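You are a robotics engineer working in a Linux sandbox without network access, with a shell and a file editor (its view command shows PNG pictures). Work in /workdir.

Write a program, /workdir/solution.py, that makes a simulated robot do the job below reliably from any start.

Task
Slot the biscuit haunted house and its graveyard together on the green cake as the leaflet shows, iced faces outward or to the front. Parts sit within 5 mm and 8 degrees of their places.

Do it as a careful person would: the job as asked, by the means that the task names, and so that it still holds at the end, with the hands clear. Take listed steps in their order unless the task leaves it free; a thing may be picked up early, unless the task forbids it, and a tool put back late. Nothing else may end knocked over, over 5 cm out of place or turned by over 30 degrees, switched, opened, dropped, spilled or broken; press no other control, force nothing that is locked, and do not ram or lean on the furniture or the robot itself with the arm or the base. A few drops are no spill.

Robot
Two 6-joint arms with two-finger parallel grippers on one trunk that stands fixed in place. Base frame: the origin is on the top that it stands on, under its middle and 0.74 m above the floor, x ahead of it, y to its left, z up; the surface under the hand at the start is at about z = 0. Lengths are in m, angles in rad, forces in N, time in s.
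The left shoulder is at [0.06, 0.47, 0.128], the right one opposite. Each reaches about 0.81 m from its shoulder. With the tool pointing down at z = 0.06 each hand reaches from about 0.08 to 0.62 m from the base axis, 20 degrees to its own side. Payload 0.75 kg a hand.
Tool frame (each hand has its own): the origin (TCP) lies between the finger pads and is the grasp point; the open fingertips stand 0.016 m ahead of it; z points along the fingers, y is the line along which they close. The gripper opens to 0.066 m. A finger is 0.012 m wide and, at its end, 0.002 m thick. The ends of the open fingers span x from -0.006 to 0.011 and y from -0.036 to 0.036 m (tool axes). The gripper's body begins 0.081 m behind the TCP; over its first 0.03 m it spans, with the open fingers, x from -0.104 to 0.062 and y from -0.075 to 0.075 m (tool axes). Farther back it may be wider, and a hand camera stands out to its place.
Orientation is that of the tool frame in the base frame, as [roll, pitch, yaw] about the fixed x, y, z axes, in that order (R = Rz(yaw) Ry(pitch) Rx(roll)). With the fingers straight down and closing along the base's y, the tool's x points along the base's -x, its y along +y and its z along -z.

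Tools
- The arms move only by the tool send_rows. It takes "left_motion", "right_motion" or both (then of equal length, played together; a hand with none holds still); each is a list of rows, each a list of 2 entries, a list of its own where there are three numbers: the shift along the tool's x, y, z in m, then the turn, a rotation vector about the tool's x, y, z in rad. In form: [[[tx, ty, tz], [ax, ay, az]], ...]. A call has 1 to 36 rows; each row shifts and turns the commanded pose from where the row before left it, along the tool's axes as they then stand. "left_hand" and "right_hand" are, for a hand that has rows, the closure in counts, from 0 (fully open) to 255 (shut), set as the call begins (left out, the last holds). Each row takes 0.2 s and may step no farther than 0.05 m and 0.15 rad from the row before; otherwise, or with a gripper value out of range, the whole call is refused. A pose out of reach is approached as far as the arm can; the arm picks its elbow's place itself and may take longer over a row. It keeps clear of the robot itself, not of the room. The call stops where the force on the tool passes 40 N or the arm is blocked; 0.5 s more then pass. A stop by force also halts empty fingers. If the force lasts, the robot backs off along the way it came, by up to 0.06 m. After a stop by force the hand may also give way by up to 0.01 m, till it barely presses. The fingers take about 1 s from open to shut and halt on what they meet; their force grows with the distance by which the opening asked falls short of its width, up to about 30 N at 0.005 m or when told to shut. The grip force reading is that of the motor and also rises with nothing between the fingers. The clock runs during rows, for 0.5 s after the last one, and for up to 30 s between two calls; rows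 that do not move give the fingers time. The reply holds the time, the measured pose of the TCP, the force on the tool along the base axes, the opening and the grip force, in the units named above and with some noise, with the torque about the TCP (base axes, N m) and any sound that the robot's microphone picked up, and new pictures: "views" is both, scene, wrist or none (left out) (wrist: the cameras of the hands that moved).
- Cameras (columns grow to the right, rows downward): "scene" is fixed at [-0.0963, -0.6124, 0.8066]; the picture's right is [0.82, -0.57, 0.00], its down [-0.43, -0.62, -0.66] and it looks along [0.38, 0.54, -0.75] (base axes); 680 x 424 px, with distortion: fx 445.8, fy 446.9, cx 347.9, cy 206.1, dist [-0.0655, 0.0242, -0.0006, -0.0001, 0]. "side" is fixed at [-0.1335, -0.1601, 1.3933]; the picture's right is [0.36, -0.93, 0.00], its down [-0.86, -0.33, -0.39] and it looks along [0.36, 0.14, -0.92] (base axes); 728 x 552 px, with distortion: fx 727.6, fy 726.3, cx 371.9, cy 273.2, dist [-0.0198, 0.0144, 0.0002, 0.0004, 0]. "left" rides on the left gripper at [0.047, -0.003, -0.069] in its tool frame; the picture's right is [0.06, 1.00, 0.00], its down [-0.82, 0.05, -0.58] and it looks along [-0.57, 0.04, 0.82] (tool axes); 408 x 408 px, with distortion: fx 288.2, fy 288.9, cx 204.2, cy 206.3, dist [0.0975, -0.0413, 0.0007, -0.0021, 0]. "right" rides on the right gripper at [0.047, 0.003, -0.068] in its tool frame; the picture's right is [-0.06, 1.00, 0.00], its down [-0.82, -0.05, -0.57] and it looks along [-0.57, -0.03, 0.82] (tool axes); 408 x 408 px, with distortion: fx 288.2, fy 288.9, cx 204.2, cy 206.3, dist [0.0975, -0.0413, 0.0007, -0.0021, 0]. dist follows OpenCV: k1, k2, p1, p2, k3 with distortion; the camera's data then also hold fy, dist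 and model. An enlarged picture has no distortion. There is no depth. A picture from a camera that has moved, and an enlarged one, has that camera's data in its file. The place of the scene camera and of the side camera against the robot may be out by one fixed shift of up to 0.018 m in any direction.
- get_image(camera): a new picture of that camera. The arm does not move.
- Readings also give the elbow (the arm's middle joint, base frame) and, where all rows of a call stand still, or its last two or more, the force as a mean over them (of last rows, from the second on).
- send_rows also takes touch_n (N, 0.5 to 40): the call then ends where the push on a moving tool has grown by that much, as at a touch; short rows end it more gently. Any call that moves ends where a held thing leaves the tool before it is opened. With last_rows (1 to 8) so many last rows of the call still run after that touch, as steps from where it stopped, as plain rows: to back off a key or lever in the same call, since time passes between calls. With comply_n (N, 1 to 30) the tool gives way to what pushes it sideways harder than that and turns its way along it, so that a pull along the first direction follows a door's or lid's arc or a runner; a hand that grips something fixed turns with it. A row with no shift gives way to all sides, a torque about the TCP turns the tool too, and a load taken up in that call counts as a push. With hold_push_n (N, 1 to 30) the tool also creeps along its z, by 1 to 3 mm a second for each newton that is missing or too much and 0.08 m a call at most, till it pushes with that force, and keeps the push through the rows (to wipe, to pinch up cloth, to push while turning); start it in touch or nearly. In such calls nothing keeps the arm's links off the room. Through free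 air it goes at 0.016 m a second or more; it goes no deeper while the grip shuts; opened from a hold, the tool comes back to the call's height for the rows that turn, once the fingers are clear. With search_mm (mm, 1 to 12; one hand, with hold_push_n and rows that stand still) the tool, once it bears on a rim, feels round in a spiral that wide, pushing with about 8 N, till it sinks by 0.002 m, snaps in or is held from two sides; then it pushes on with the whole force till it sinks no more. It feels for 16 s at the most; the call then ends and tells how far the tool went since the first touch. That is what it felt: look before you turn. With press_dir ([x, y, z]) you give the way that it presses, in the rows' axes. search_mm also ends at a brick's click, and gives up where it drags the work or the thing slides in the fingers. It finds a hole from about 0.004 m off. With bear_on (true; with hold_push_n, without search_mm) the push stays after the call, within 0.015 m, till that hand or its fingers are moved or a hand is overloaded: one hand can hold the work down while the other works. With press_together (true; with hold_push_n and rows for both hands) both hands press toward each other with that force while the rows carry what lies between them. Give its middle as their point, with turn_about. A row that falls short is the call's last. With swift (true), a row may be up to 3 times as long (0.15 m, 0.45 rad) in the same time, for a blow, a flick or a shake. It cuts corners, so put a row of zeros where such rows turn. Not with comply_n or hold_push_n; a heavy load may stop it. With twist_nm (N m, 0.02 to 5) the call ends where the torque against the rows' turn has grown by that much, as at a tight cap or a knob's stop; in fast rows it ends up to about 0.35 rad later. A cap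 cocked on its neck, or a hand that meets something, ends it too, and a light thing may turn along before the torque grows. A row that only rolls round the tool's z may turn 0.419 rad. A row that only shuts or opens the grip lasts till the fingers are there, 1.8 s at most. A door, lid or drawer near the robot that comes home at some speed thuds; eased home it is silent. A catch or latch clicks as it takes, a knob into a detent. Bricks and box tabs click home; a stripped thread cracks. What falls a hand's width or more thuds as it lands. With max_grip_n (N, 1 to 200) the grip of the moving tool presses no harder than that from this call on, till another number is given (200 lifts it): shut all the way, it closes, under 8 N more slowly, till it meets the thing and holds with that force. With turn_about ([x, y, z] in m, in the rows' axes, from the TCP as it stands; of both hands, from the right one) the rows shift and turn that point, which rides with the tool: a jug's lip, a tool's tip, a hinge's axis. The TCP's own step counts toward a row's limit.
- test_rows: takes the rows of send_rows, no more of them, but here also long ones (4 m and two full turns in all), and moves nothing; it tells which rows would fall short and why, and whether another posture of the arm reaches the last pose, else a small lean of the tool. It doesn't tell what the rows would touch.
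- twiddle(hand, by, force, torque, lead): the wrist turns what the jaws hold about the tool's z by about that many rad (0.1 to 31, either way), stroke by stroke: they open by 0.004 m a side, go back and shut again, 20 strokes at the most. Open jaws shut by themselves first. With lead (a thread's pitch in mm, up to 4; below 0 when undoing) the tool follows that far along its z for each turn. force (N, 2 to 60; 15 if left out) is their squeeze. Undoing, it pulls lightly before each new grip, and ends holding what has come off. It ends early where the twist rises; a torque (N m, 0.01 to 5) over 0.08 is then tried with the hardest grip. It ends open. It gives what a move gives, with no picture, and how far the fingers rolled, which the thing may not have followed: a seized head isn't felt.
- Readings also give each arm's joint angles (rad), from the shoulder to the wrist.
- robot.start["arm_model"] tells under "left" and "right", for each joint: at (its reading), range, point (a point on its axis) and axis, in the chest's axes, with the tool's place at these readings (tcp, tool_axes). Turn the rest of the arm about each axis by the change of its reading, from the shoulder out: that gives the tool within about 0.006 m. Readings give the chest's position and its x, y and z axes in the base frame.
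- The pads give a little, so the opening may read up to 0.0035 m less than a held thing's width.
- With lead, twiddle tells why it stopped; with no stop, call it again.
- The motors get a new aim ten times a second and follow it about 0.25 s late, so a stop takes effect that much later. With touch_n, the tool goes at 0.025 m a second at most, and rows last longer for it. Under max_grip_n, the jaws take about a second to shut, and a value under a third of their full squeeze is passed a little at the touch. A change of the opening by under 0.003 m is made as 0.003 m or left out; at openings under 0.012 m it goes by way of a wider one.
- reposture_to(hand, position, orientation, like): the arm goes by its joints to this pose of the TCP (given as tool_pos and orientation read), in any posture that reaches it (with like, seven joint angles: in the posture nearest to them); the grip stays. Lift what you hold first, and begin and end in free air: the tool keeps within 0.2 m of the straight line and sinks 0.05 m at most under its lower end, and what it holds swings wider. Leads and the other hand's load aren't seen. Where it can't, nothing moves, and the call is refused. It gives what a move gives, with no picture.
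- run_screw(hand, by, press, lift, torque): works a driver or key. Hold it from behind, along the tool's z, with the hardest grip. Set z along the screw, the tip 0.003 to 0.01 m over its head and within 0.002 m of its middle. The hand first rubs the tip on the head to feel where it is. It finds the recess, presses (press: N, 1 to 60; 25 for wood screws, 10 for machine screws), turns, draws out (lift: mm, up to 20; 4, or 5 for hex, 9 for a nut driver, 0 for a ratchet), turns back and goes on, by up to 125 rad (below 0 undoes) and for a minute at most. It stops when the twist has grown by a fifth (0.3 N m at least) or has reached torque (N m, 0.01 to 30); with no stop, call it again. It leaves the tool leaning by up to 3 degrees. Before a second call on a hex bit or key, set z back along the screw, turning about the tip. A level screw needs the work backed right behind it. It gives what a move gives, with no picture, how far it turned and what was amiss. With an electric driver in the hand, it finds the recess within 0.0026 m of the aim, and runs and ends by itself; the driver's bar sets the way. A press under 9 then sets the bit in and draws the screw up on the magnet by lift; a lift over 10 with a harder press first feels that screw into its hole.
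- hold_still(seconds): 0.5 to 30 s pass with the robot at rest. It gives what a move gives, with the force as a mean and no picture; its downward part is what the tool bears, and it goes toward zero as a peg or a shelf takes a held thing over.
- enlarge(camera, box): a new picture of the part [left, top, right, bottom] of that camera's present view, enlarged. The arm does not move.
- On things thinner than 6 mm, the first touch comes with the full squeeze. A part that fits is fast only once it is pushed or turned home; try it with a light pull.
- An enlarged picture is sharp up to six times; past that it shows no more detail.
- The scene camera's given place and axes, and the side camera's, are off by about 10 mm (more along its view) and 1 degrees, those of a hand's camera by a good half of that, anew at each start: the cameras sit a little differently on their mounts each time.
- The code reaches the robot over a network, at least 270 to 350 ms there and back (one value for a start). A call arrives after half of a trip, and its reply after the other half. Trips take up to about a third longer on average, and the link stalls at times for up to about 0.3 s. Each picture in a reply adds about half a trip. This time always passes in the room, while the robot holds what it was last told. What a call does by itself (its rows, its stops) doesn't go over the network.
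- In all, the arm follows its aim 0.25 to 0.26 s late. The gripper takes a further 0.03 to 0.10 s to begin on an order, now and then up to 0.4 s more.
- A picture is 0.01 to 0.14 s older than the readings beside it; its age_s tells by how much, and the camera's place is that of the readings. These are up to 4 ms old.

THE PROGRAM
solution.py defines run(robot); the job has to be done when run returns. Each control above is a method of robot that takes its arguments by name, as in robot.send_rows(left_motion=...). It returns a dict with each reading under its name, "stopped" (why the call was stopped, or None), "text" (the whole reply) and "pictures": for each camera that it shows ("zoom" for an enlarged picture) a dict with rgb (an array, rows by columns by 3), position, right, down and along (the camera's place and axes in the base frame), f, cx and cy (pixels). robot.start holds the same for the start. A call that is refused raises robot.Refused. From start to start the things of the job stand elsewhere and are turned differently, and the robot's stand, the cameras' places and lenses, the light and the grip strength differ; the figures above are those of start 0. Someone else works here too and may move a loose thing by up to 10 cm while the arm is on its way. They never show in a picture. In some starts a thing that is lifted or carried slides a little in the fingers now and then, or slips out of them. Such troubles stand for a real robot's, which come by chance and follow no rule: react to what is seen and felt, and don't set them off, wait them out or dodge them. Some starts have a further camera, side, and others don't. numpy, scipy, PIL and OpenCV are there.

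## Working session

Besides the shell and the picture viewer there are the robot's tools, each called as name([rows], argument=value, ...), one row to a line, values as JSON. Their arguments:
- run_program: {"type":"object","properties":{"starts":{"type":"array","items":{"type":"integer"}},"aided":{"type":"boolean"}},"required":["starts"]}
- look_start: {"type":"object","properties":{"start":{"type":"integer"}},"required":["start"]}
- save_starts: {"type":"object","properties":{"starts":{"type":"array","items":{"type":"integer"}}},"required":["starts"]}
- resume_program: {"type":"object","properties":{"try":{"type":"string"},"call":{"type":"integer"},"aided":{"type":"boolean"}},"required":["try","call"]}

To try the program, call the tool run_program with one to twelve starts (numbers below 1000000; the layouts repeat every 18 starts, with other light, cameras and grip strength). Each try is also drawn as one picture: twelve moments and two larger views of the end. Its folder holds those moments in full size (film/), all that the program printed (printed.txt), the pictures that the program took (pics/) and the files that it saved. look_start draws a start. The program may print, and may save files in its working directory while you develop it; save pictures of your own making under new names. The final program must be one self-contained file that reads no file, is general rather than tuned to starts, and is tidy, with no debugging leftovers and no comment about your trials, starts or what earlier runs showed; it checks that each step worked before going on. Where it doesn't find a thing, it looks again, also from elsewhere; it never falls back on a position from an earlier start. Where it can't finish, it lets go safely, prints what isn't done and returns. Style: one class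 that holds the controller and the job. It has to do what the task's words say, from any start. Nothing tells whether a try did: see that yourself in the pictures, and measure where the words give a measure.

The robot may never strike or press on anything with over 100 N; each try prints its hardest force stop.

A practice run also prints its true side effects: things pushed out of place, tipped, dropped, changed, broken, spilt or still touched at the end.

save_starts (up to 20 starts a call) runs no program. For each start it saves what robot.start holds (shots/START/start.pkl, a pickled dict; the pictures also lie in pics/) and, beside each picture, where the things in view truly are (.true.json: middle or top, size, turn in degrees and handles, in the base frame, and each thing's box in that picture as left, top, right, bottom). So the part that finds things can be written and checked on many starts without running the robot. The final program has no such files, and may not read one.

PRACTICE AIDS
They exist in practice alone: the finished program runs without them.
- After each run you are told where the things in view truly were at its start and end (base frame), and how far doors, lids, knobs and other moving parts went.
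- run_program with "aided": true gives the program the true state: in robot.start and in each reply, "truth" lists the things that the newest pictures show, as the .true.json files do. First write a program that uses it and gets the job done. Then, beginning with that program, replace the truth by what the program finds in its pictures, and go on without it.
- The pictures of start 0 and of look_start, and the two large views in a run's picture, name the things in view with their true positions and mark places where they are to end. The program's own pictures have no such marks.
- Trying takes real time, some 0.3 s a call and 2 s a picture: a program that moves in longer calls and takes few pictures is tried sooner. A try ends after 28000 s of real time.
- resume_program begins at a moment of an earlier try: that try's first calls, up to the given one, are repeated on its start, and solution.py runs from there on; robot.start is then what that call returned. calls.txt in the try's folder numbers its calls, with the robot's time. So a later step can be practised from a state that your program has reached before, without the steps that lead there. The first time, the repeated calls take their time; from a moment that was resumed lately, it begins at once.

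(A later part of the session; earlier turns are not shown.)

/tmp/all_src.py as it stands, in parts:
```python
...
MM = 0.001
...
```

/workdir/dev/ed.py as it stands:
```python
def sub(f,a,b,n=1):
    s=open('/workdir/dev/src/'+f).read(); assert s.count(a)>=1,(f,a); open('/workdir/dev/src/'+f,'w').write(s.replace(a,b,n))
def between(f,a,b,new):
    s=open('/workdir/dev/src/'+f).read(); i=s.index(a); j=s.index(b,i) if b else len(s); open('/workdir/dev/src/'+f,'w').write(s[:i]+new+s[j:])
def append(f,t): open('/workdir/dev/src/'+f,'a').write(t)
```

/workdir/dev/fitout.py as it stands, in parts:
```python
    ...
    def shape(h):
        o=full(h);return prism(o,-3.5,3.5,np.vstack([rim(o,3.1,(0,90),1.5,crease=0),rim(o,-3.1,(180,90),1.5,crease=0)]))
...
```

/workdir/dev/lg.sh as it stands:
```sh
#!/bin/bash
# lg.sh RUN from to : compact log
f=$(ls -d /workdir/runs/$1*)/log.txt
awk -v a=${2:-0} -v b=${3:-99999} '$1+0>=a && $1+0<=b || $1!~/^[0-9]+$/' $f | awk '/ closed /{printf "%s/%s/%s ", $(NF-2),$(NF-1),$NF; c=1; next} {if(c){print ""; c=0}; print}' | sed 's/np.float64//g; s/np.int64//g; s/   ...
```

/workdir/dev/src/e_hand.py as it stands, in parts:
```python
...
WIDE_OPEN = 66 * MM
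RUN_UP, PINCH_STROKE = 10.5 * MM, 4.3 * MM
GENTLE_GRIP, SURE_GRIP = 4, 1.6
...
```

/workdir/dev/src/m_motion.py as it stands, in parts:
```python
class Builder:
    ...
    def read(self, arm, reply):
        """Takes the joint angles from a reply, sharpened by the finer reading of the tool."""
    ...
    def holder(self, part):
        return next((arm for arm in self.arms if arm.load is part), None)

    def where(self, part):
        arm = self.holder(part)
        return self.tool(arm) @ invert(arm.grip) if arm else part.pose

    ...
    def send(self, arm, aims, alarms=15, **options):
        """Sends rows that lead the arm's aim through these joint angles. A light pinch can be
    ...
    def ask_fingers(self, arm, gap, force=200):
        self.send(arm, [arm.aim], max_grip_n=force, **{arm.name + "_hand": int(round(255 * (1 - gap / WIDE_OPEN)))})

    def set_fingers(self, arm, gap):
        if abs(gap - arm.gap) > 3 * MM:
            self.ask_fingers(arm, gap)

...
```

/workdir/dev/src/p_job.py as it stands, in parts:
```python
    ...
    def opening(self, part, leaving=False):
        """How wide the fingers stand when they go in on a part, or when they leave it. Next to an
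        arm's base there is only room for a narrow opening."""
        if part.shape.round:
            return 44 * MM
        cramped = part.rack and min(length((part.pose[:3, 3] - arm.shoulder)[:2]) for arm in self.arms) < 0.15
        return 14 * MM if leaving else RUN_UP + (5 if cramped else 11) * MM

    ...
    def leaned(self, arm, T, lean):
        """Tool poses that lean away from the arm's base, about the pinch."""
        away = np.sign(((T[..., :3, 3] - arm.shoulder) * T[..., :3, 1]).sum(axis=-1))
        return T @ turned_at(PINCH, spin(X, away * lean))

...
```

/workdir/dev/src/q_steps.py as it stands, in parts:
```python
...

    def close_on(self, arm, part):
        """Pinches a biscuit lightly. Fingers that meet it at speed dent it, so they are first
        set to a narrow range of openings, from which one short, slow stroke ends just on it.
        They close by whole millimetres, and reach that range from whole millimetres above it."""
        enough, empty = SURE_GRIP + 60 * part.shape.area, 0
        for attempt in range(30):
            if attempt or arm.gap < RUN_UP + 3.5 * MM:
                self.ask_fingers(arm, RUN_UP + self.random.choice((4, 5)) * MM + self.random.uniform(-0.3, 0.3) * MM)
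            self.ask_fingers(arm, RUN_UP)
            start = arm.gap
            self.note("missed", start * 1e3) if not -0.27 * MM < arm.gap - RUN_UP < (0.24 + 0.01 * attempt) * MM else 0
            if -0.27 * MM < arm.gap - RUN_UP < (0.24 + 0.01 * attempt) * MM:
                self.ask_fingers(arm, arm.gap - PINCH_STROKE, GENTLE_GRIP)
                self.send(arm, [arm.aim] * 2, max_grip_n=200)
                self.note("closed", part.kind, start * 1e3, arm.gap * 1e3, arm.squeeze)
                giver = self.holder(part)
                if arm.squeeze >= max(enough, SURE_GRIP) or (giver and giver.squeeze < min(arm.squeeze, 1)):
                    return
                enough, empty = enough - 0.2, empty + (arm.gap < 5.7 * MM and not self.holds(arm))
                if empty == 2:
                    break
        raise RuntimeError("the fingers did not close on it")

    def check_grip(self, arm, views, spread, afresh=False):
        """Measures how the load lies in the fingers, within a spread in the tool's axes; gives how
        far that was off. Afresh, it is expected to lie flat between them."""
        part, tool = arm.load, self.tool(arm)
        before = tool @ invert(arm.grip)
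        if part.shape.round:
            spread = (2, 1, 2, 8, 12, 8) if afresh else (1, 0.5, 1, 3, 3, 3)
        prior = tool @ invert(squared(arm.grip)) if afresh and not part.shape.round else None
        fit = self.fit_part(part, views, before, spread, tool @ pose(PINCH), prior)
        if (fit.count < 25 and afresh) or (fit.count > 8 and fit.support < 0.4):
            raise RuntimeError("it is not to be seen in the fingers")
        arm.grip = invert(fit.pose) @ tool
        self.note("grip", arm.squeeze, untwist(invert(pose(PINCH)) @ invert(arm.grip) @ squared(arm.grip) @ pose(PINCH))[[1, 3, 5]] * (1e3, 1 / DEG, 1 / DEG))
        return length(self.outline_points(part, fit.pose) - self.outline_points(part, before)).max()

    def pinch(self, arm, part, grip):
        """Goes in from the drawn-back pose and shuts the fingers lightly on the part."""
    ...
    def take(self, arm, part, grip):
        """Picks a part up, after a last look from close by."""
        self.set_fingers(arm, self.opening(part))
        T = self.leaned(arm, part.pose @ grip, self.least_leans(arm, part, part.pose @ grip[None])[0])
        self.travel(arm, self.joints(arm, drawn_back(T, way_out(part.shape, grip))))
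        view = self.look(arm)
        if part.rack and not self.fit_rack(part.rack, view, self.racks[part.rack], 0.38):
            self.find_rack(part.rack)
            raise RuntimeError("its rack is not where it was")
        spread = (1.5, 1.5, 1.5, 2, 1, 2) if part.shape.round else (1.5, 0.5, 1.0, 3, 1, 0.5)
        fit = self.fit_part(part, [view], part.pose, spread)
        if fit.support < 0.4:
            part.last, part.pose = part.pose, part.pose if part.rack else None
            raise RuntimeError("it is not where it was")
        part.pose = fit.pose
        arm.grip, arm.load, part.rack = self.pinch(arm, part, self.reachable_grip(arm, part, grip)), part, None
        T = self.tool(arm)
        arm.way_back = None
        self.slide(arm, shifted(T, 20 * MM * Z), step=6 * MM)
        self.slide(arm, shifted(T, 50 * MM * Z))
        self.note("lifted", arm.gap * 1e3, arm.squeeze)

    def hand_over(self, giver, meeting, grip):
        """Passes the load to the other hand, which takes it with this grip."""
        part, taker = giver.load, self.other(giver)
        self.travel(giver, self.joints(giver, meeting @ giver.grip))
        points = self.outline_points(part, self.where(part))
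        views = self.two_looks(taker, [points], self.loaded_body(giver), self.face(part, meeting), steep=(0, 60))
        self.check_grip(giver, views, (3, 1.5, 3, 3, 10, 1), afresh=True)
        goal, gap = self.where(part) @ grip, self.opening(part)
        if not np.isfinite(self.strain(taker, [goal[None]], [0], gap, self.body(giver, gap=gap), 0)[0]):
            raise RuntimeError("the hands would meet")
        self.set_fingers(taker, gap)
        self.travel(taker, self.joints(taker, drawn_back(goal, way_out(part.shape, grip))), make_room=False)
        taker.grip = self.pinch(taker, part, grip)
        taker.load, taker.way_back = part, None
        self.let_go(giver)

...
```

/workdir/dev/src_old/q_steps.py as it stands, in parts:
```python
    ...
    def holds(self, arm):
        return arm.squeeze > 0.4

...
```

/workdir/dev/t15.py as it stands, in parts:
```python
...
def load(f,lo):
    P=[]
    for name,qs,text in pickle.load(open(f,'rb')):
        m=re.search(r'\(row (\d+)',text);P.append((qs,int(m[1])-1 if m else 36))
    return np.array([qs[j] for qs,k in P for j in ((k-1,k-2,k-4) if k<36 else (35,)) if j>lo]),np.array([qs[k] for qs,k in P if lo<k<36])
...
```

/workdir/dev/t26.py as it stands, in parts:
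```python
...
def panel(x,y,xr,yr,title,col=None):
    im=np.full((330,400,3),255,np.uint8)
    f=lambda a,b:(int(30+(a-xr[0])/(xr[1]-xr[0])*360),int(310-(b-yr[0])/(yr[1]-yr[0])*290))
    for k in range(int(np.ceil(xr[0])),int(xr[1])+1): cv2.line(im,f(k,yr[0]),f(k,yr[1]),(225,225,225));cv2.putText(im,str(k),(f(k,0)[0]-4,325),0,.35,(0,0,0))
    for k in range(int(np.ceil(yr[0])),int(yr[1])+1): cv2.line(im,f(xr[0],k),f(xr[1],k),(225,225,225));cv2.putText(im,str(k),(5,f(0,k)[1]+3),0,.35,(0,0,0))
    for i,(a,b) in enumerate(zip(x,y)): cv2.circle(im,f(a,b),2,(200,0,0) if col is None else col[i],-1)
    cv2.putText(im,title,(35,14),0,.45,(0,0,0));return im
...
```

View /tmp/b.png

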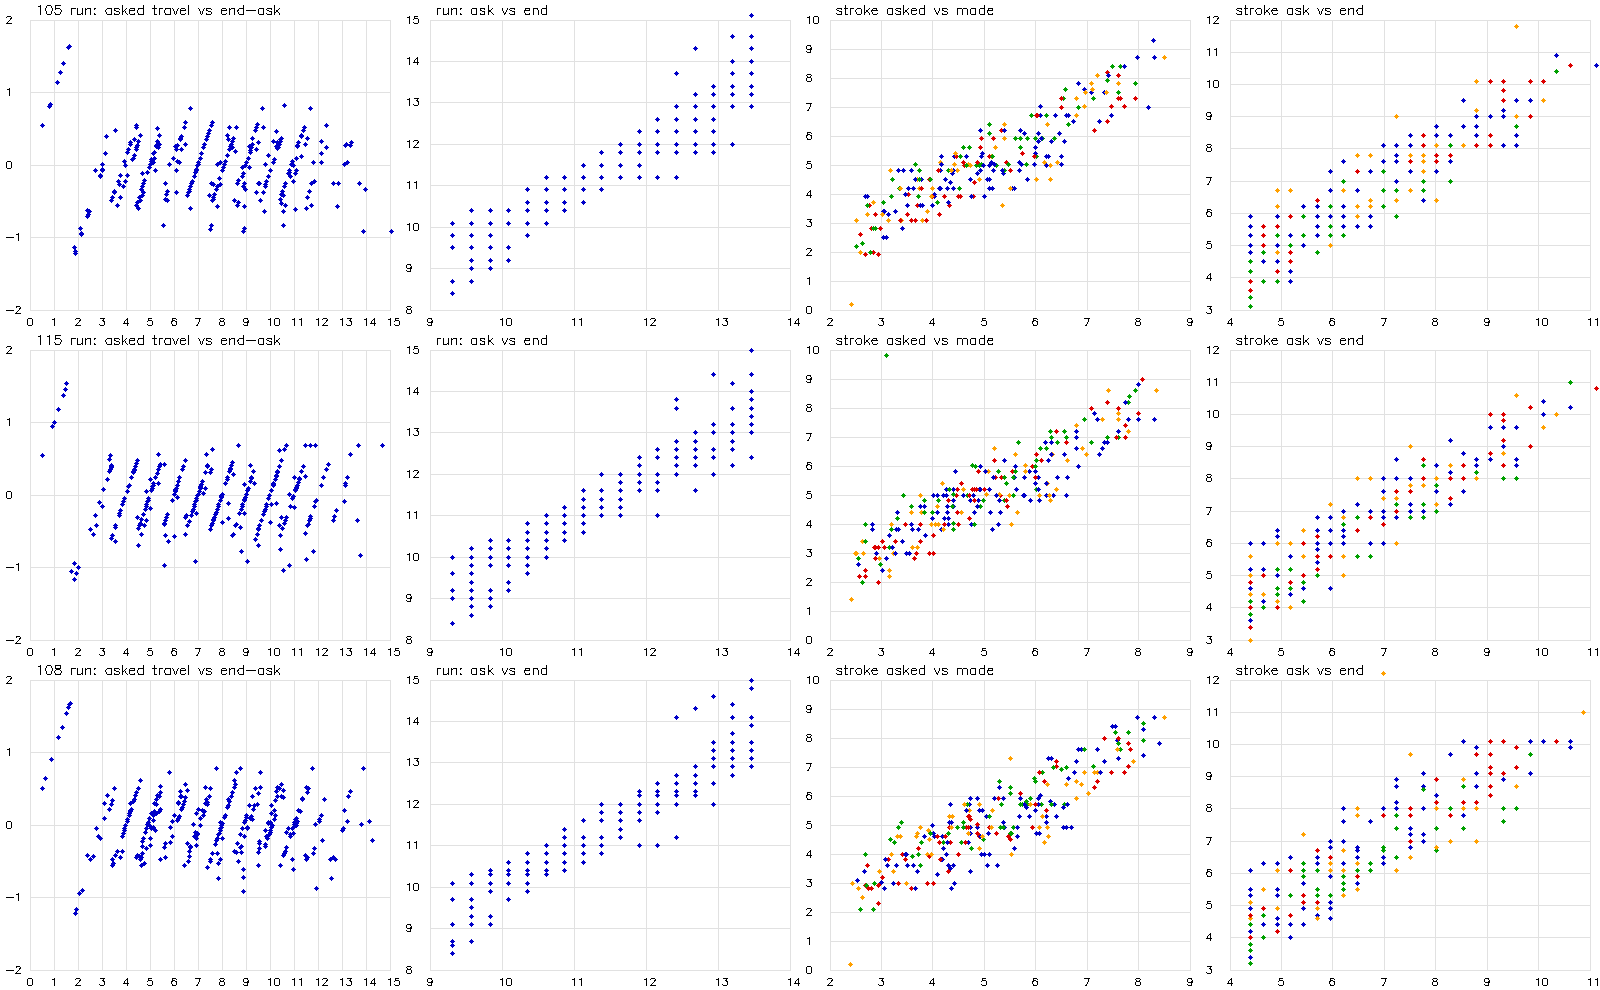

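View /tmp/a.png

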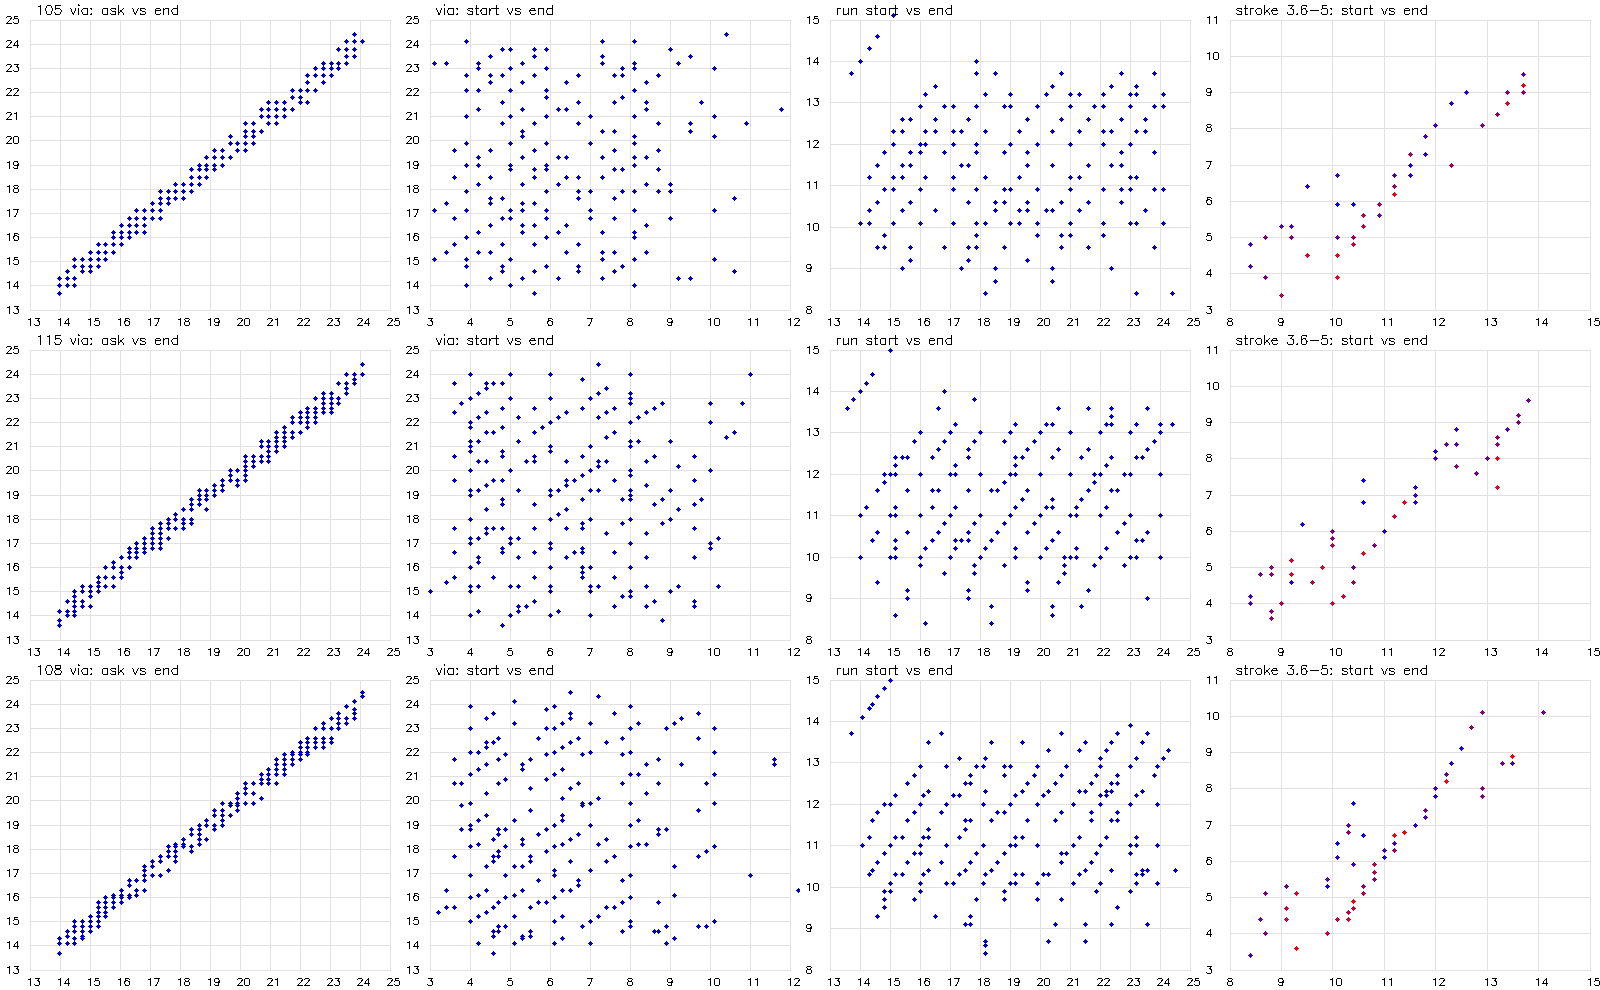

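```bash
cd /workdir/dev; cat > t32.py <<'E'
exec(open('t26.py').read().split('rows=[]')[0])
R=[]
for s in (105,115,108):
    o=pickle.load(open(f'../runs/056_start{s}/grip.pkl','rb'))
    for a,b in zip(o,o[1:]):
        for h in (0,1): R.append((b[0],b[1],a[3][h],66*(1-b[2][h]/255),b[3][h],b[4]-a[4]))
g=lambda t:np.array([r[1:] for r in R if r[0]==t]).T
f,st,ask,end,dt=g('via')
best=[]
for knee in np.arange(8.5,12,.1):
  for sl in np.arange(.35,.8,.01):
    for step in np.arange(.96,1.06,.005):
        u=lambda x:np.where(x>knee,x,knee+(x-knee)*sl)
        z=np.exp(2j*np.pi*(u(end)-u(st))/step).mean(); best.append((abs(z),knee,sl,step,np.angle(z)/2/np.pi))
best.sort(reverse=True);print(np.round(best[:4],3))
_,knee,sl,step,_=best[0]
u=lambda x:np.where(x>knee,x,knee+(x-knee)*sl)
C={4:(200,0,0),1:(0,160,0),7:(0,160,255),200:(0,0,220)}
w=lambda d:(d+.5)%1-.5
P=[]
d=u(end)-u(st);P.append(panel(st,w(d)*10,(3,13),(-5,5),'via: start vs phase change x10'));P.append(panel(d,w(d)*10,(3,18),(-5,5),'via: travel vs phase change x10'))
f,st,ask,end,dt=g('run');d=u(end)-u(st);P.append(panel(end,w(d)*10,(8,15),(-5,5),'run: end vs phase'));P.append(panel(-d,w(d)*10,(0,15),(-5,5),'run: travel vs phase'))
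f,st,ask,end,dt=g('stroke');d=u(end)-u(st)
for F in (1,4,7,200):
    k=f==F;P.append(panel((u(st)-u(ask))[k],-d[k],(0,8),(0,8),f'stroke {F}: asked vs made in u',[C[F]]*k.sum()))
for F in (1,4,7,200):
    k=f==F;P.append(panel((st-ask)[k],-d[k],(2,9),(0,8),f'stroke {F}: asked mm vs made in u',[C[F]]*k.sum()))
cv2.imwrite('/tmp/a.png',np.vstack([np.hstack(P[i:i+4]) for i in (0,4,8)]))
E
python t32.py
```

```text
[[ 0.306  8.5    0.52   0.995 -0.078]
 [ 0.305  8.5    0.51   0.99  -0.04 ]
 [ 0.304  8.5    0.51   0.995 -0.1  ]
 [ 0.304  8.5    0.52   1.    -0.137]]
```

```bash
cd /workdir/dev; cat > t33.py <<'E'
exec(open('t26.py').read().split('rows=[]')[0])
R=[]
for s in (105,115,108):
    o=pickle.load(open(f'../runs/056_start{s}/grip.pkl','rb'))
    for a,b in zip(o,o[1:]):
        for h in (0,1): R.append((b[0],b[1],a[3][h],66*(1-b[2][h]/255),b[3][h],b[4]-a[4],a[1],66*(1-a[2][h]/255)))
g=lambda t:np.array([r[1:] for r in R if r[0]==t]).T
C={4:(200,0,0),1:(0,160,0),7:(0,160,255),200:(0,0,220)}
j=lambda x:x+np.random.uniform(-.08,.08,len(x))
P=[]
f,st,ask,end,dt,pf,pa=g('via')
P.append(panel(j(st),j(end)%1*10,(3,12),(0,10),'via start vs frac end',[C[k] for k in pf]))
P.append(panel(j(st),j(end-st)%1*10,(3,12),(0,10),'via start vs frac (end-st)',[C[k] for k in pf]))
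P.append(panel(j(ask-st),j(end-ask)*5,(3,20),(-5,5),'via asked travel vs 5(end-ask)',[C[k] for k in pf]))
P.append(panel(j(ask-st),dt*5,(3,20),(0,15),'via asked travel vs 5dt',[C[k] for k in pf]))
f,st,ask,end,dt,pf,pa=g('run')
P.append(panel(j(end),(j(end-st)+.5)%1*10,(8,15),(0,10),'run end vs frac (end-st+.5)'))
P.append(panel(j(st-end),(j(end-st)+.5)%1*10,(0,15),(0,10),'run travel vs frac (end-st+.5)',[(0,0,220) if e<10.3 else (200,0,0) for e in end]))
P.append(panel(j(st),j(end)%1*10,(14,24),(0,10),'run st vs frac end',[(0,0,220) if e<10.3 else (200,0,0) for e in end]))
P.append(panel(j(st-ask),dt*5,(0,15),(0,15),'run asked travel vs 5dt'))
f,st,ask,end,dt,pf,pa=g('stroke')
for F in (1,4,7,200):
    k=f==F;P.append(panel(j(st[k]),j(end[k]),(8,15),(3,12),f'stroke {F}: st vs end',[(int(255-40*(d-2.5)),0,int(40*(d-2.5))) for d in (st-ask)[k]]))
cv2.imwrite('/tmp/a.png',np.vstack([np.hstack(P[i:i+4]) for i in (0,4,8)]))
E
python t33.py
```

```text
(no output)
```

View /tmp/a.png

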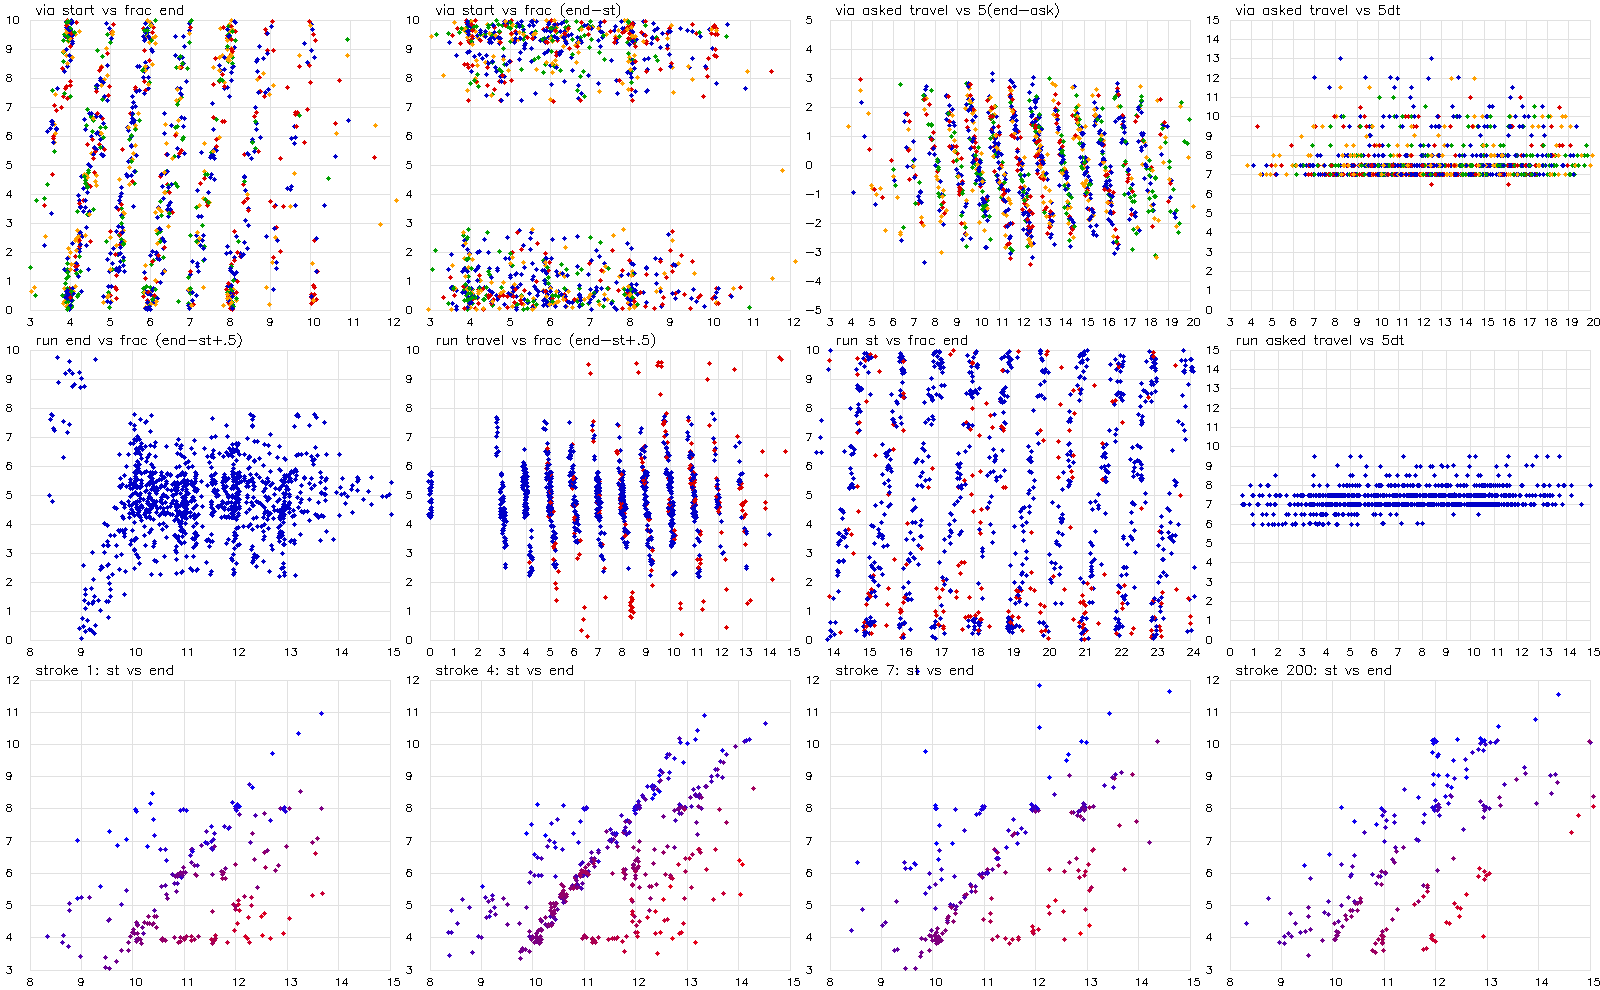

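```bash
cd /workdir/dev; cat > t34.py <<'E'
exec(open('t26.py').read().split('rows=[]')[0])
import glob
R=[]
for fn in sorted(glob.glob('../runs/05[057]_start*/read.txt')):
    prev=None
    for l in open(fn):
        w=l.split(); h=0 if w[1]=='l' else 1
        cur=[tuple(map(float,x.split('/'))) for x in w[4:6]]
        if prev and w[3]!='-': R.append((prev[h][0],prev[h][1],66*(1-int(w[3])/255),cur[h][0],cur[h][1]))
        prev=cur
st,sq0,ask,end,sq=np.array(R).T
j=lambda x:x+np.random.uniform(-.06,.06,len(x))
P=[]
k=(st>60)&(ask<30);P.append(panel(j(ask[k]),j(end[k]),(14,24),(14,24),'from wide: ask vs end'))
k=(st>14)&(st<25)&(abs(ask-10.5)<.4);P.append(panel(j(st[k]),j(end[k]),(14,24),(8,13),'to 10.5: st vs end'))
k=(sq0>.5)&(st<8)&(ask>9)&(ask<23);P.append(panel(j(st[k]),j(end[k])%1*10,(4,8),(0,10),'from contact: st vs frac end'))
k=(abs(st-ask-4.3)<.4)&(st<12.5);P.append(panel(j(st[k]),j(sq[k]),(9,13),(0,8),'stroke: st vs squeeze'))
P.append(panel(j(st[k]),j(end[k]),(9,13),(2,9),'stroke: st vs gap'))
P.append(panel(j(end[k]),j(sq[k]),(2,9),(0,8),'stroke: gap vs squeeze'))
k=(abs(ask-8)<.4);P.append(panel(j(st[k]),j(end[k]),(9,24),(5,11),'to 8: st vs gap'))
k=(st<10)&(st>6.9)&(abs(ask-10.5)<.4);P.append(panel(j(st[k]),j(end[k]),(6,11),(8,13),'up to 10.5: st vs gap'))
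cv2.imwrite('/tmp/a.png',np.vstack([np.hstack(P[i:i+4]) for i in (0,4)]))
E
python t34.py
```

```text
(no output)
```

View /tmp/a.png

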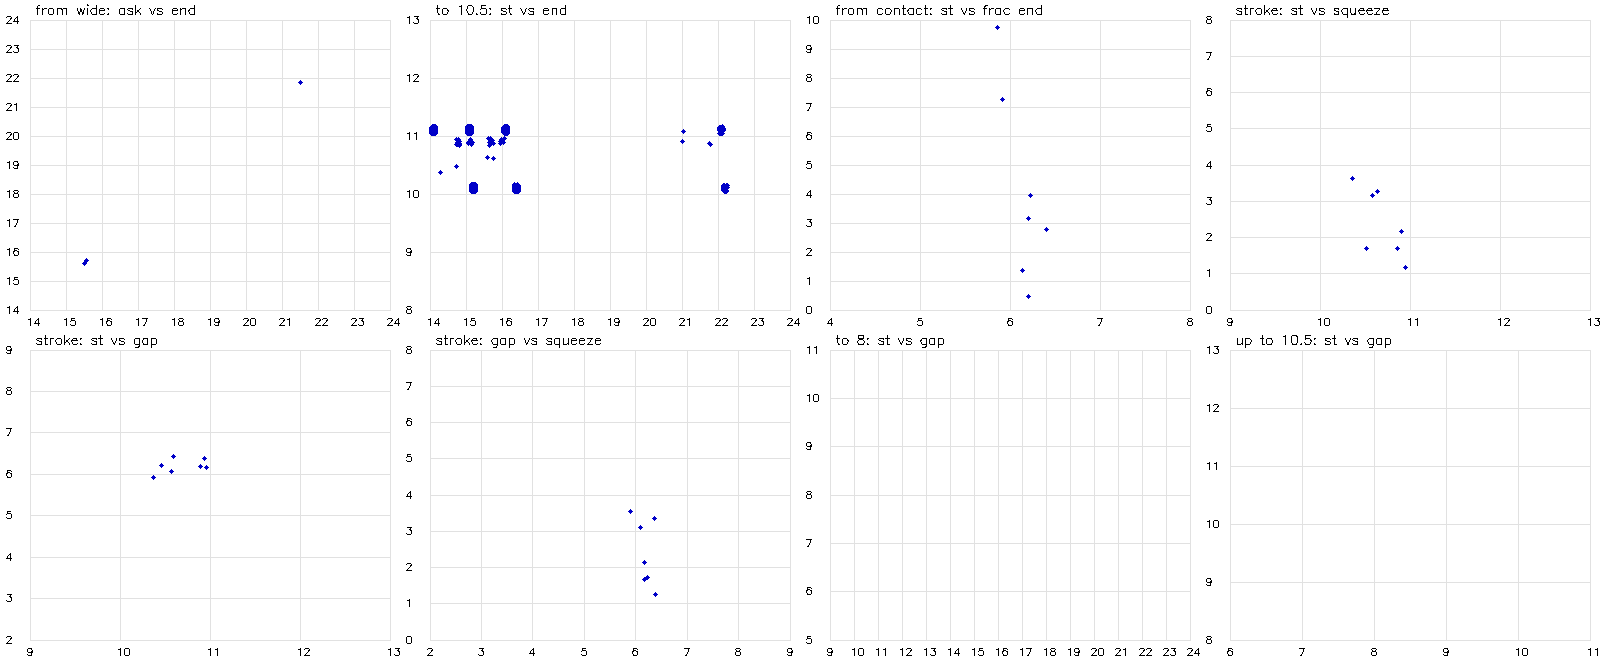

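```bash
cd /workdir/dev; ls ../runs/05*/read.txt; cat t25.py; python t25.py 2>&1 | tail -40; grep -h "closed\|missed" ../runs/055_start105/log.txt | head -70 | cut -c1-60 | paste - - - 
```

```text
../runs/057_start105/read.txt
../runs/057_start108/read.txt
../runs/057_start110/read.txt
../runs/057_start111/read.txt
import glob,re
from collections import Counter
n=0; C=Counter(); first=Counter()
for f in sorted(glob.glob('/workdir/runs/0[45]*/log.txt')):
    if int(f.split('/')[-2][:3])<40: continue
    seq=[]
    for l in list(open(f))+['end']:
        w=l.split()
        if len(w)>2 and w[1]=='closed' and w[2]!='pumpkin': seq.append('%s/%s/%s'%tuple(w[-3:]))
        elif len(w)>1 and w[1]=='missed': seq.append('m')
        elif seq and 'TEXT' not in l and 'stop' not in l:
            n+=1; real=[s for s in seq if s!='m']; C[len(real),len(seq)-len(real)]+=1
            if real: first[real[0].split('/')[1]]+=1
            if len(real)>1 and '96' not in f: print(f.split('/')[-2][1:],' '.join(seq))
            seq=[]
print(n,sorted(C.items())); print(sorted(first.items()))
55_start106 10.7/5.9/1.8 m m m m m m m m m m m m m m m m m m m m m m m m m m m m m m m 11.1/6.7/0.8 10.4/5.9/2.5
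55_start106 m m m m m m m m m m m m m m m m m m m m m m m m m m m m m 11.1/6.7/0.6 10.7/6.3/1.8 10.4/6.3/1.8 10.4/5.9/3.0
55_start106 m m m m m m m m m m m m m m m m m m m m m m m m m m m m m 11.1/6.7/0.7 10.7/6.3/3.3
55_start106 10.7/6.3/1.3 10.4/5.9/2.3
55_start106 m m m m m m m m m m m m m m m m m m m m m m m m m m m 10.7/6.3/0.9 10.4/5.9/2.8
55_start106 10.7/6.3/1.0 10.4/5.9/2.5
55_start108 m m m m m m m m m m m 10.8/6.3/2.0 10.3/5.7/3.9
55_start108 10.6/6.1/1.9 m m m m m m m m m m m m m m m m m 11.0/6.5/0.6 10.4/5.9/3.3
55_start108 10.6/6.3/2.3 m m m m m m m 10.3/6.1/2.8
55_start108 m m m m m m m m m m m m m m m m m m 11.0/6.7/1.1 10.6/6.1/2.5
55_start108 m m m m m m m m m m m m m m m m m m m m m m m m m 10.3/7.0/0.0 m m m 10.1/5.5/4.5
55_start108 m m m m m m m m m 10.3/7.0/0.5 m m m m m m m m m 11.0/6.3/0.7 10.3/7.0/0.4 m 10.8/6.1/0.2 11.0/6.3/0.2
55_start108 m m m m m m m m m m m m m m m m m m 11.0/6.7/1.6 10.4/6.1/2.7
55_start110 m m m m m m m m 10.9/6.2/1.9 m m m m m m m m m m m m m m m m m m m m 10.1/5.9/4.5
55_start110 m m m m m m m m 10.9/6.2/2.1 m m m m m m m m m m m m m m m m m m m m m 10.1/5.9/4.2
55_start110 m m m m m m m m 10.9/6.2/1.6 m m m m m m m m m m m m m m m m m m m m 10.1/5.9/3.2
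55_start110 m m m m m m m m 10.9/6.6/1.2 10.5/5.9/2.8
55_start110 m m m m m m m m 10.9/6.6/0.8 10.5/5.9/3.2
55_start110 m m m m m m m m 10.9/6.2/2.2 m m m m m m m m m m m m m m m m m m m m 10.1/5.9/3.8
55_start110 m m m m m m m m 10.9/6.2/1.7 m m m m m m m m m m m m m m m m m m m m 10.1/5.9/4.0
55_start110 m m m m m m m m m 10.9/6.6/1.1 10.5/5.9/3.1
55_start110 m m m 10.5/5.1/0.2 m m m m m m m m m m m m 10.5/5.1/0.3
55_start111 10.6/6.3/2.2 m m m m m m m 10.3/5.8/2.9
55_start111 m m 10.8/6.3/1.4 m m m m m 10.3/5.8/3.6
55_start111 m m m 10.8/6.3/1.4 m m m m 10.3/5.8/3.2
55_start111 m m m m m m m m m 10.9/6.0/0.8 10.9/6.1/0.0 m m m m m m m m m m m m m m m m m m 11.1/6.3/0.1 10.3/5.7/3.3
55_start111 10.8/6.3/1.9 m m m m m m m m m m 10.3/5.8/3.6
55_start115 10.8/6.2/1.5 10.4/5.6/4.0
55_start115 10.6/6.0/2.0 m m m m m m m m m m m m m m m m m 11.0/6.4/1.6 10.4/5.8/2.7
55_start115 10.8/6.2/1.7 10.4/5.8/3.6
55_start115 10.8/6.0/1.3 m m m m m m m m m m m m m m m m m m m m 11.0/6.2/0.8
55_start115 10.8/6.4/1.2 10.4/5.8/3.7
55_start115 m m m m m m m m m m m m m m m m m m 11.0/6.6/1.5 10.6/6.0/3.3
55_start115 m m m m m m m m m m m m m m m m m m 11.0/6.6/1.0 10.6/6.0/3.1
55_start115 m m m m m m m m m m m m m m m m m m m 11.0/6.6/1.2 10.6/6.0/3.2
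55_start115 m m m m m m m m m m m m m m m m m m 11.0/6.4/1.6 10.4/6.0/2.6
55_start115 m m m m m m m m m m m m m m m m m m 11.0/6.4/1.2 10.4/5.8/3.5
55_start115 10.8/6.2/1.5 m m m m m m m m m m m m m m m m m 10.2/5.6/4.3
431 [((0, 29), 1), ((0, 30), 82), ((0, 32), 1), ((1, 0), 131), ((1, 1), 45), ((1, 2), 19), ((1, 3), 10), ((1, 4), 4), ((1, 5), 5), ((1, 6), 3), ((1, 7), 1), ((1, 8), 10), ((1, 9), 3), ((1, 10), 1), ((1, 16), 2), ((1, 18), 7), ((1, 19), 1), ((1, 26), 1), ((1, 29), 3), ((1, 38), 1), ((2, 0), 14), ((2, 1), 8), ((2, 2), 12), ((2, 3), 3), ((2, 4), 3), ((2, 5), 2), ((2, 7), 6), ((2, 8), 5), ((2, 9), 1), ((2, 10), 1), ((2, 11), 1), ((2, 15), 1), ((2, 17), 1), ((2, 18), 6), ((2, 19), 1), ((2, 20), 1), ((2, 27), 1), ((2, 28), 6), ((2, 29), 3), ((3, 0), 1), ((3, 1), 1), ((3, 2), 2), ((3, 8), 1), ((3, 16), 1), ((3, 17), 2), ((3, 29), 1), ((3, 31), 1), ((4, 0), 2), ((4, 1), 1), ((4, 3), 1), ((4, 5), 1), ((4, 6), 1), ((4, 27), 1), ((4, 29), 1), ((5, 4), 1), ((5, 9), 1), ((5, 19), 1), ((6, 4), 1), ((8, 8), 1), ((10, 6), 1)]
[('4.8', 2), ('5.1', 1), ('5.2', 1), ('5.5', 3), ('5.6', 19), ('5.7', 6), ('5.8', 42), ('5.9', 73), ('6.0', 47), ('6.1', 38), ('6.2', 42), ('6.3', 37), ('6.4', 11), ('6.5', 6), ('6.6', 8), ('6.7', 7), ('6.8', 1), ('7.0', 3)]
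177 closed plain gable 10.6 6.2 3.0	201 closed plain gable 10.4 5.9 3.3	238 missed 10.9
240 missed 10.9	242 missed 10.9	244 missed 9.8
246 missed 10.9	248 missed 10.9	250 missed 10.9
252 missed 10.9	256 closed house front 10.9 6.2 2.0	259 closed house front 10.4 5.9 3.9
301 missed 10.9	303 missed 10.9	305 missed 10.9
307 missed 10.9	309 missed 10.9	311 missed 10.9
313 missed 10.9	315 missed 10.9	319 closed side wall 10.9 6.2 1.8
320 missed 10.1	322 missed 10.1	324 missed 11.2
326 missed 10.1	328 missed 10.1	330 missed 10.1
332 missed 10.1	334 missed 10.1	336 missed 10.1
338 missed 10.1	340 missed 10.1	342 missed 10.1
344 missed 10.1	346 missed 10.1	348 missed 10.1
350 missed 11.2	352 missed 10.1	354 missed 10.1
356 missed 10.1	358 missed 10.1	362 closed side wall 10.1 5.6 4.4
413 closed side wall 10.6 5.9 2.8	462 missed 10.1	464 missed 10.1
466 missed 10.9	468 missed 10.9	470 missed 10.1
472 missed 10.9	474 missed 10.9	476 missed 10.9
480 closed bat 10.9 6.4 1.6	483 closed bat 10.6 5.9 3.0	529 missed 11.2
533 closed roof 10.4 5.9 4.2	555 missed 11.2	557 missed 10.1
559 missed 10.1	561 missed 10.1	563 missed 10.1
565 missed 10.1	567 missed 10.1	569 missed 10.1
571 missed 10.1	573 missed 10.1	575 missed 10.1
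577 missed 10.1	579 missed 10.1	581 missed 10.1
583 missed 10.1		
```

```bash
cd /workdir/dev; cat ed.py; cat > /tmp/e1.py <<'E'
from ed import *
between('q_steps.py','    def close_on(self, arm, part):','    def check_grip(','''    def ready_fingers(self, arm, part):
        """Sets the fingers, in free air, to the opening with which they go in on a part. They move
        by whole millimetres, and only a stroke to under ten changes the fraction that is left over;
        about a half is right for the pinch."""
        for _ in range(5):
            self.set_fingers(arm, self.opening(part))
            self.note("phase", arm.gap * 1e3)
            if part.shape.round or 0.22 < arm.gap / MM % 1 < 0.63:
                return
            self.ask_fingers(arm, 8.8 * MM)
        self.set_fingers(arm, self.opening(part))

    def close_on(self, arm, part):
        """Pinches a biscuit lightly. Fingers that meet it at speed dent it, so they are first set to
        a narrow run-up, from which one short, slow stroke ends just on it. A pinch that is too
        weak is made again."""
        enough, empty = SURE_GRIP + 60 * part.shape.area, 0
        for attempt in range(7):
            if attempt:
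                self.ask_fingers(arm, 15 * MM)
            self.ask_fingers(arm, LEAST_RUN_UP + (arm.gap - LEAST_RUN_UP) % MM)
            if arm.gap < LEAST_RUN_UP:
                self.note("missed", arm.gap * 1e3)
                self.ask_fingers(arm, arm.gap + 5 * MM)
                self.ask_fingers(arm, arm.gap - 4 * MM)
            start = arm.gap
            self.ask_fingers(arm, arm.gap - PINCH_STROKE, GENTLE_GRIP)
            self.send(arm, [arm.aim] * 2, max_grip_n=200)
            self.note("closed", part.kind, start * 1e3, arm.gap * 1e3, arm.squeeze)
            giver = self.holder(part)
            if arm.squeeze >= max(enough, SURE_GRIP) or (giver and giver.squeeze < min(arm.squeeze, 1)):
                return
            enough, empty = enough - 0.15, empty + (arm.gap < 5.7 * MM and not self.holds(arm))
            if empty == 2:
                break
        raise RuntimeError("the fingers did not close on it")

''')
sub('e_hand.py','RUN_UP, PINCH_STROKE = 10.5 * MM, 4.3 * MM','LEAST_RUN_UP, PINCH_STROKE = 10.22 * MM, 4.3 * MM')
sub('p_job.py','return 14 * MM if leaving else RUN_UP + (5 if cramped else 11) * MM','return (14 if leaving else 15.5 if cramped else 21.5) * MM')
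sub('q_steps.py','''        self.set_fingers(arm, self.opening(part))
        T = self.leaned(''','''        self.ready_fingers(arm, part)
        T = self.leaned(''')
sub('q_steps.py','''        self.set_fingers(taker, gap)
''','''        self.ready_fingers(taker, part)
''')
E
PYTHONPATH=. python /tmp/e1.py; grep -n "RUN_UP" src/*; ./lg.sh 055_start106 385 440 | cut -c1-220
```

```text
def sub(f,a,b,n=1):
    s=open('/workdir/dev/src/'+f).read(); assert s.count(a)>=1,(f,a); open('/workdir/dev/src/'+f,'w').write(s.replace(a,b,n))
def between(f,a,b,new):
    s=open('/workdir/dev/src/'+f).read(); i=s.index(a); j=s.index(b,i) if b else len(s); open('/workdir/dev/src/'+f,'w').write(s[:i]+new+s[j:])
def append(f,t): open('/workdir/dev/src/'+f,'a').write(t)
src/e_hand.py:7:LEAST_RUN_UP, PINCH_STROKE = 10.22 * MM, 4.3 * MM
src/q_steps.py:41:            self.ask_fingers(arm, LEAST_RUN_UP + (arm.gap - LEAST_RUN_UP) % MM)
src/q_steps.py:42:            if arm.gap < LEAST_RUN_UP:
 [ 275.99 -322.17 25. ]]
385 travel left [[372, 152, 253], [378, 146, 207]]
387 vantage right 7.899 0.278 37 87
387 vantage right 2.578 0.179 15 38
387 travel right [[438, 50, 213], [461, -7, 180], [295, 85, 172]]
391 travel right [[384, 63, 181], [373, -13, 233], [385, -14, 184]]
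395 true up right 0.92 92 [-0.13 -0.19 -0.05 -0. -0.36 0.09]
395 true up right 0.98 162 [ 0.57 0.07 0.22 -0.14 -0.14 -0.16]
395 fit side wall [(0.83)] 280 [ 0.52 1.33 -0.28 -0.73 0.16 0.72]
395 grip 2.4 [ 1.33 -0.73 0.72]
396 settled left 0 [-0.73 -0.38 -0.32 -1.51 -1.31 -0.63]
399 true up right 0.92 72 [ 0.58 -0.21 0.24 -0.01 -0.43 0.47]
399 fit side wall [(0.88)] 163 [0.18 0.09 0.53 0.14 0.09 0.18]
399 grip 2.7 [ 1.41 -0.59 0.91]
400 settled left 0 [ 0.49 0.79 -0.03 0.47 4.53 1.06]
403 true up right 0.66 49 [ 0.02 -0.44 0.07 -0.42 -0.67 0.24]
403 fit side wall [(0.21), (0.49)] 121 [-4.12 -0.03 4.08 0.13 0.55 -0.01]
403 grip 0.6 [ 1.41 -0.45 0.9 ]
404 TROUBLE side wall it has slipped out of the fingers
407 TROUBLE side wall lost
407 TROUBLE side wall lost
407 TROUBLE side wall lost
407 TROUBLE side wall lost
407 TROUBLE side wall lost
407 TROUBLE side wall lost
407 TROUBLE side wall lost
407 TROUBLE side wall lost
407 TROUBLE side wall lost
407 TROUBLE side wall lost
407 TROUBLE side wall lost
407 TROUBLE side wall lost
407 TROUBLE side wall lost
407 travel left [[350, 360, 260]]
409 travel right [[350, -360, 260]]
411 ===== bat
411 plan bat 0.782 left [-0.16 43.09 0. ] [ 0.48 -0.88 0. ]
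411 travel left [[266, -119, 113]]
414 rack right 0.7 276 [-0.19 0.39 0. 0. 0. -0.96]
414 fit bat [(0.68), (0.66)] 104 [ 0.12 0.01 0.36 0.16 -0.09 -0.03]
415 settled left 0 [-0.53 -1.36 -1.02 -0.21 -1. 0.13]
418 settled left 1 [ 0.19 -0.18 0.14 4.79 0.47 -4.41]
419 missed 9.6
10.7/6.3/1.7 10.4/5.9/3.0 
430 travel left [[255, -110, 146], [364, 196, 234]]
434 vantage right 7.212 0.213 15 95
434 vantage right 4.15 0.231 46 84
434 travel right [[366, 78, 311]]
437 travel right [[392, 61, 201]]
440 true up right 0.87 167 [ 0.07 -0.41 -0.46 -0.26 -0.34 0.31]
440 true up right 0.74 83 [-0.65 -0.3 0.22 0.38 0.01 0.28]
440 fit house front [(0.9)] 355 [-0.19 -0.2 -0.2 0.37 0.1 0.01]
440 fit plain gable [(0.9)] 421 [ 0.17 -0.46 -0.23 -0.08 -0.17 0.11]
440 fit bat [(0.86)] 348 [ 0.01 -0.54 1.82 1.13 2.15 1.03]
440 grip 2.9 [-0.5 1.15 1.01]
```

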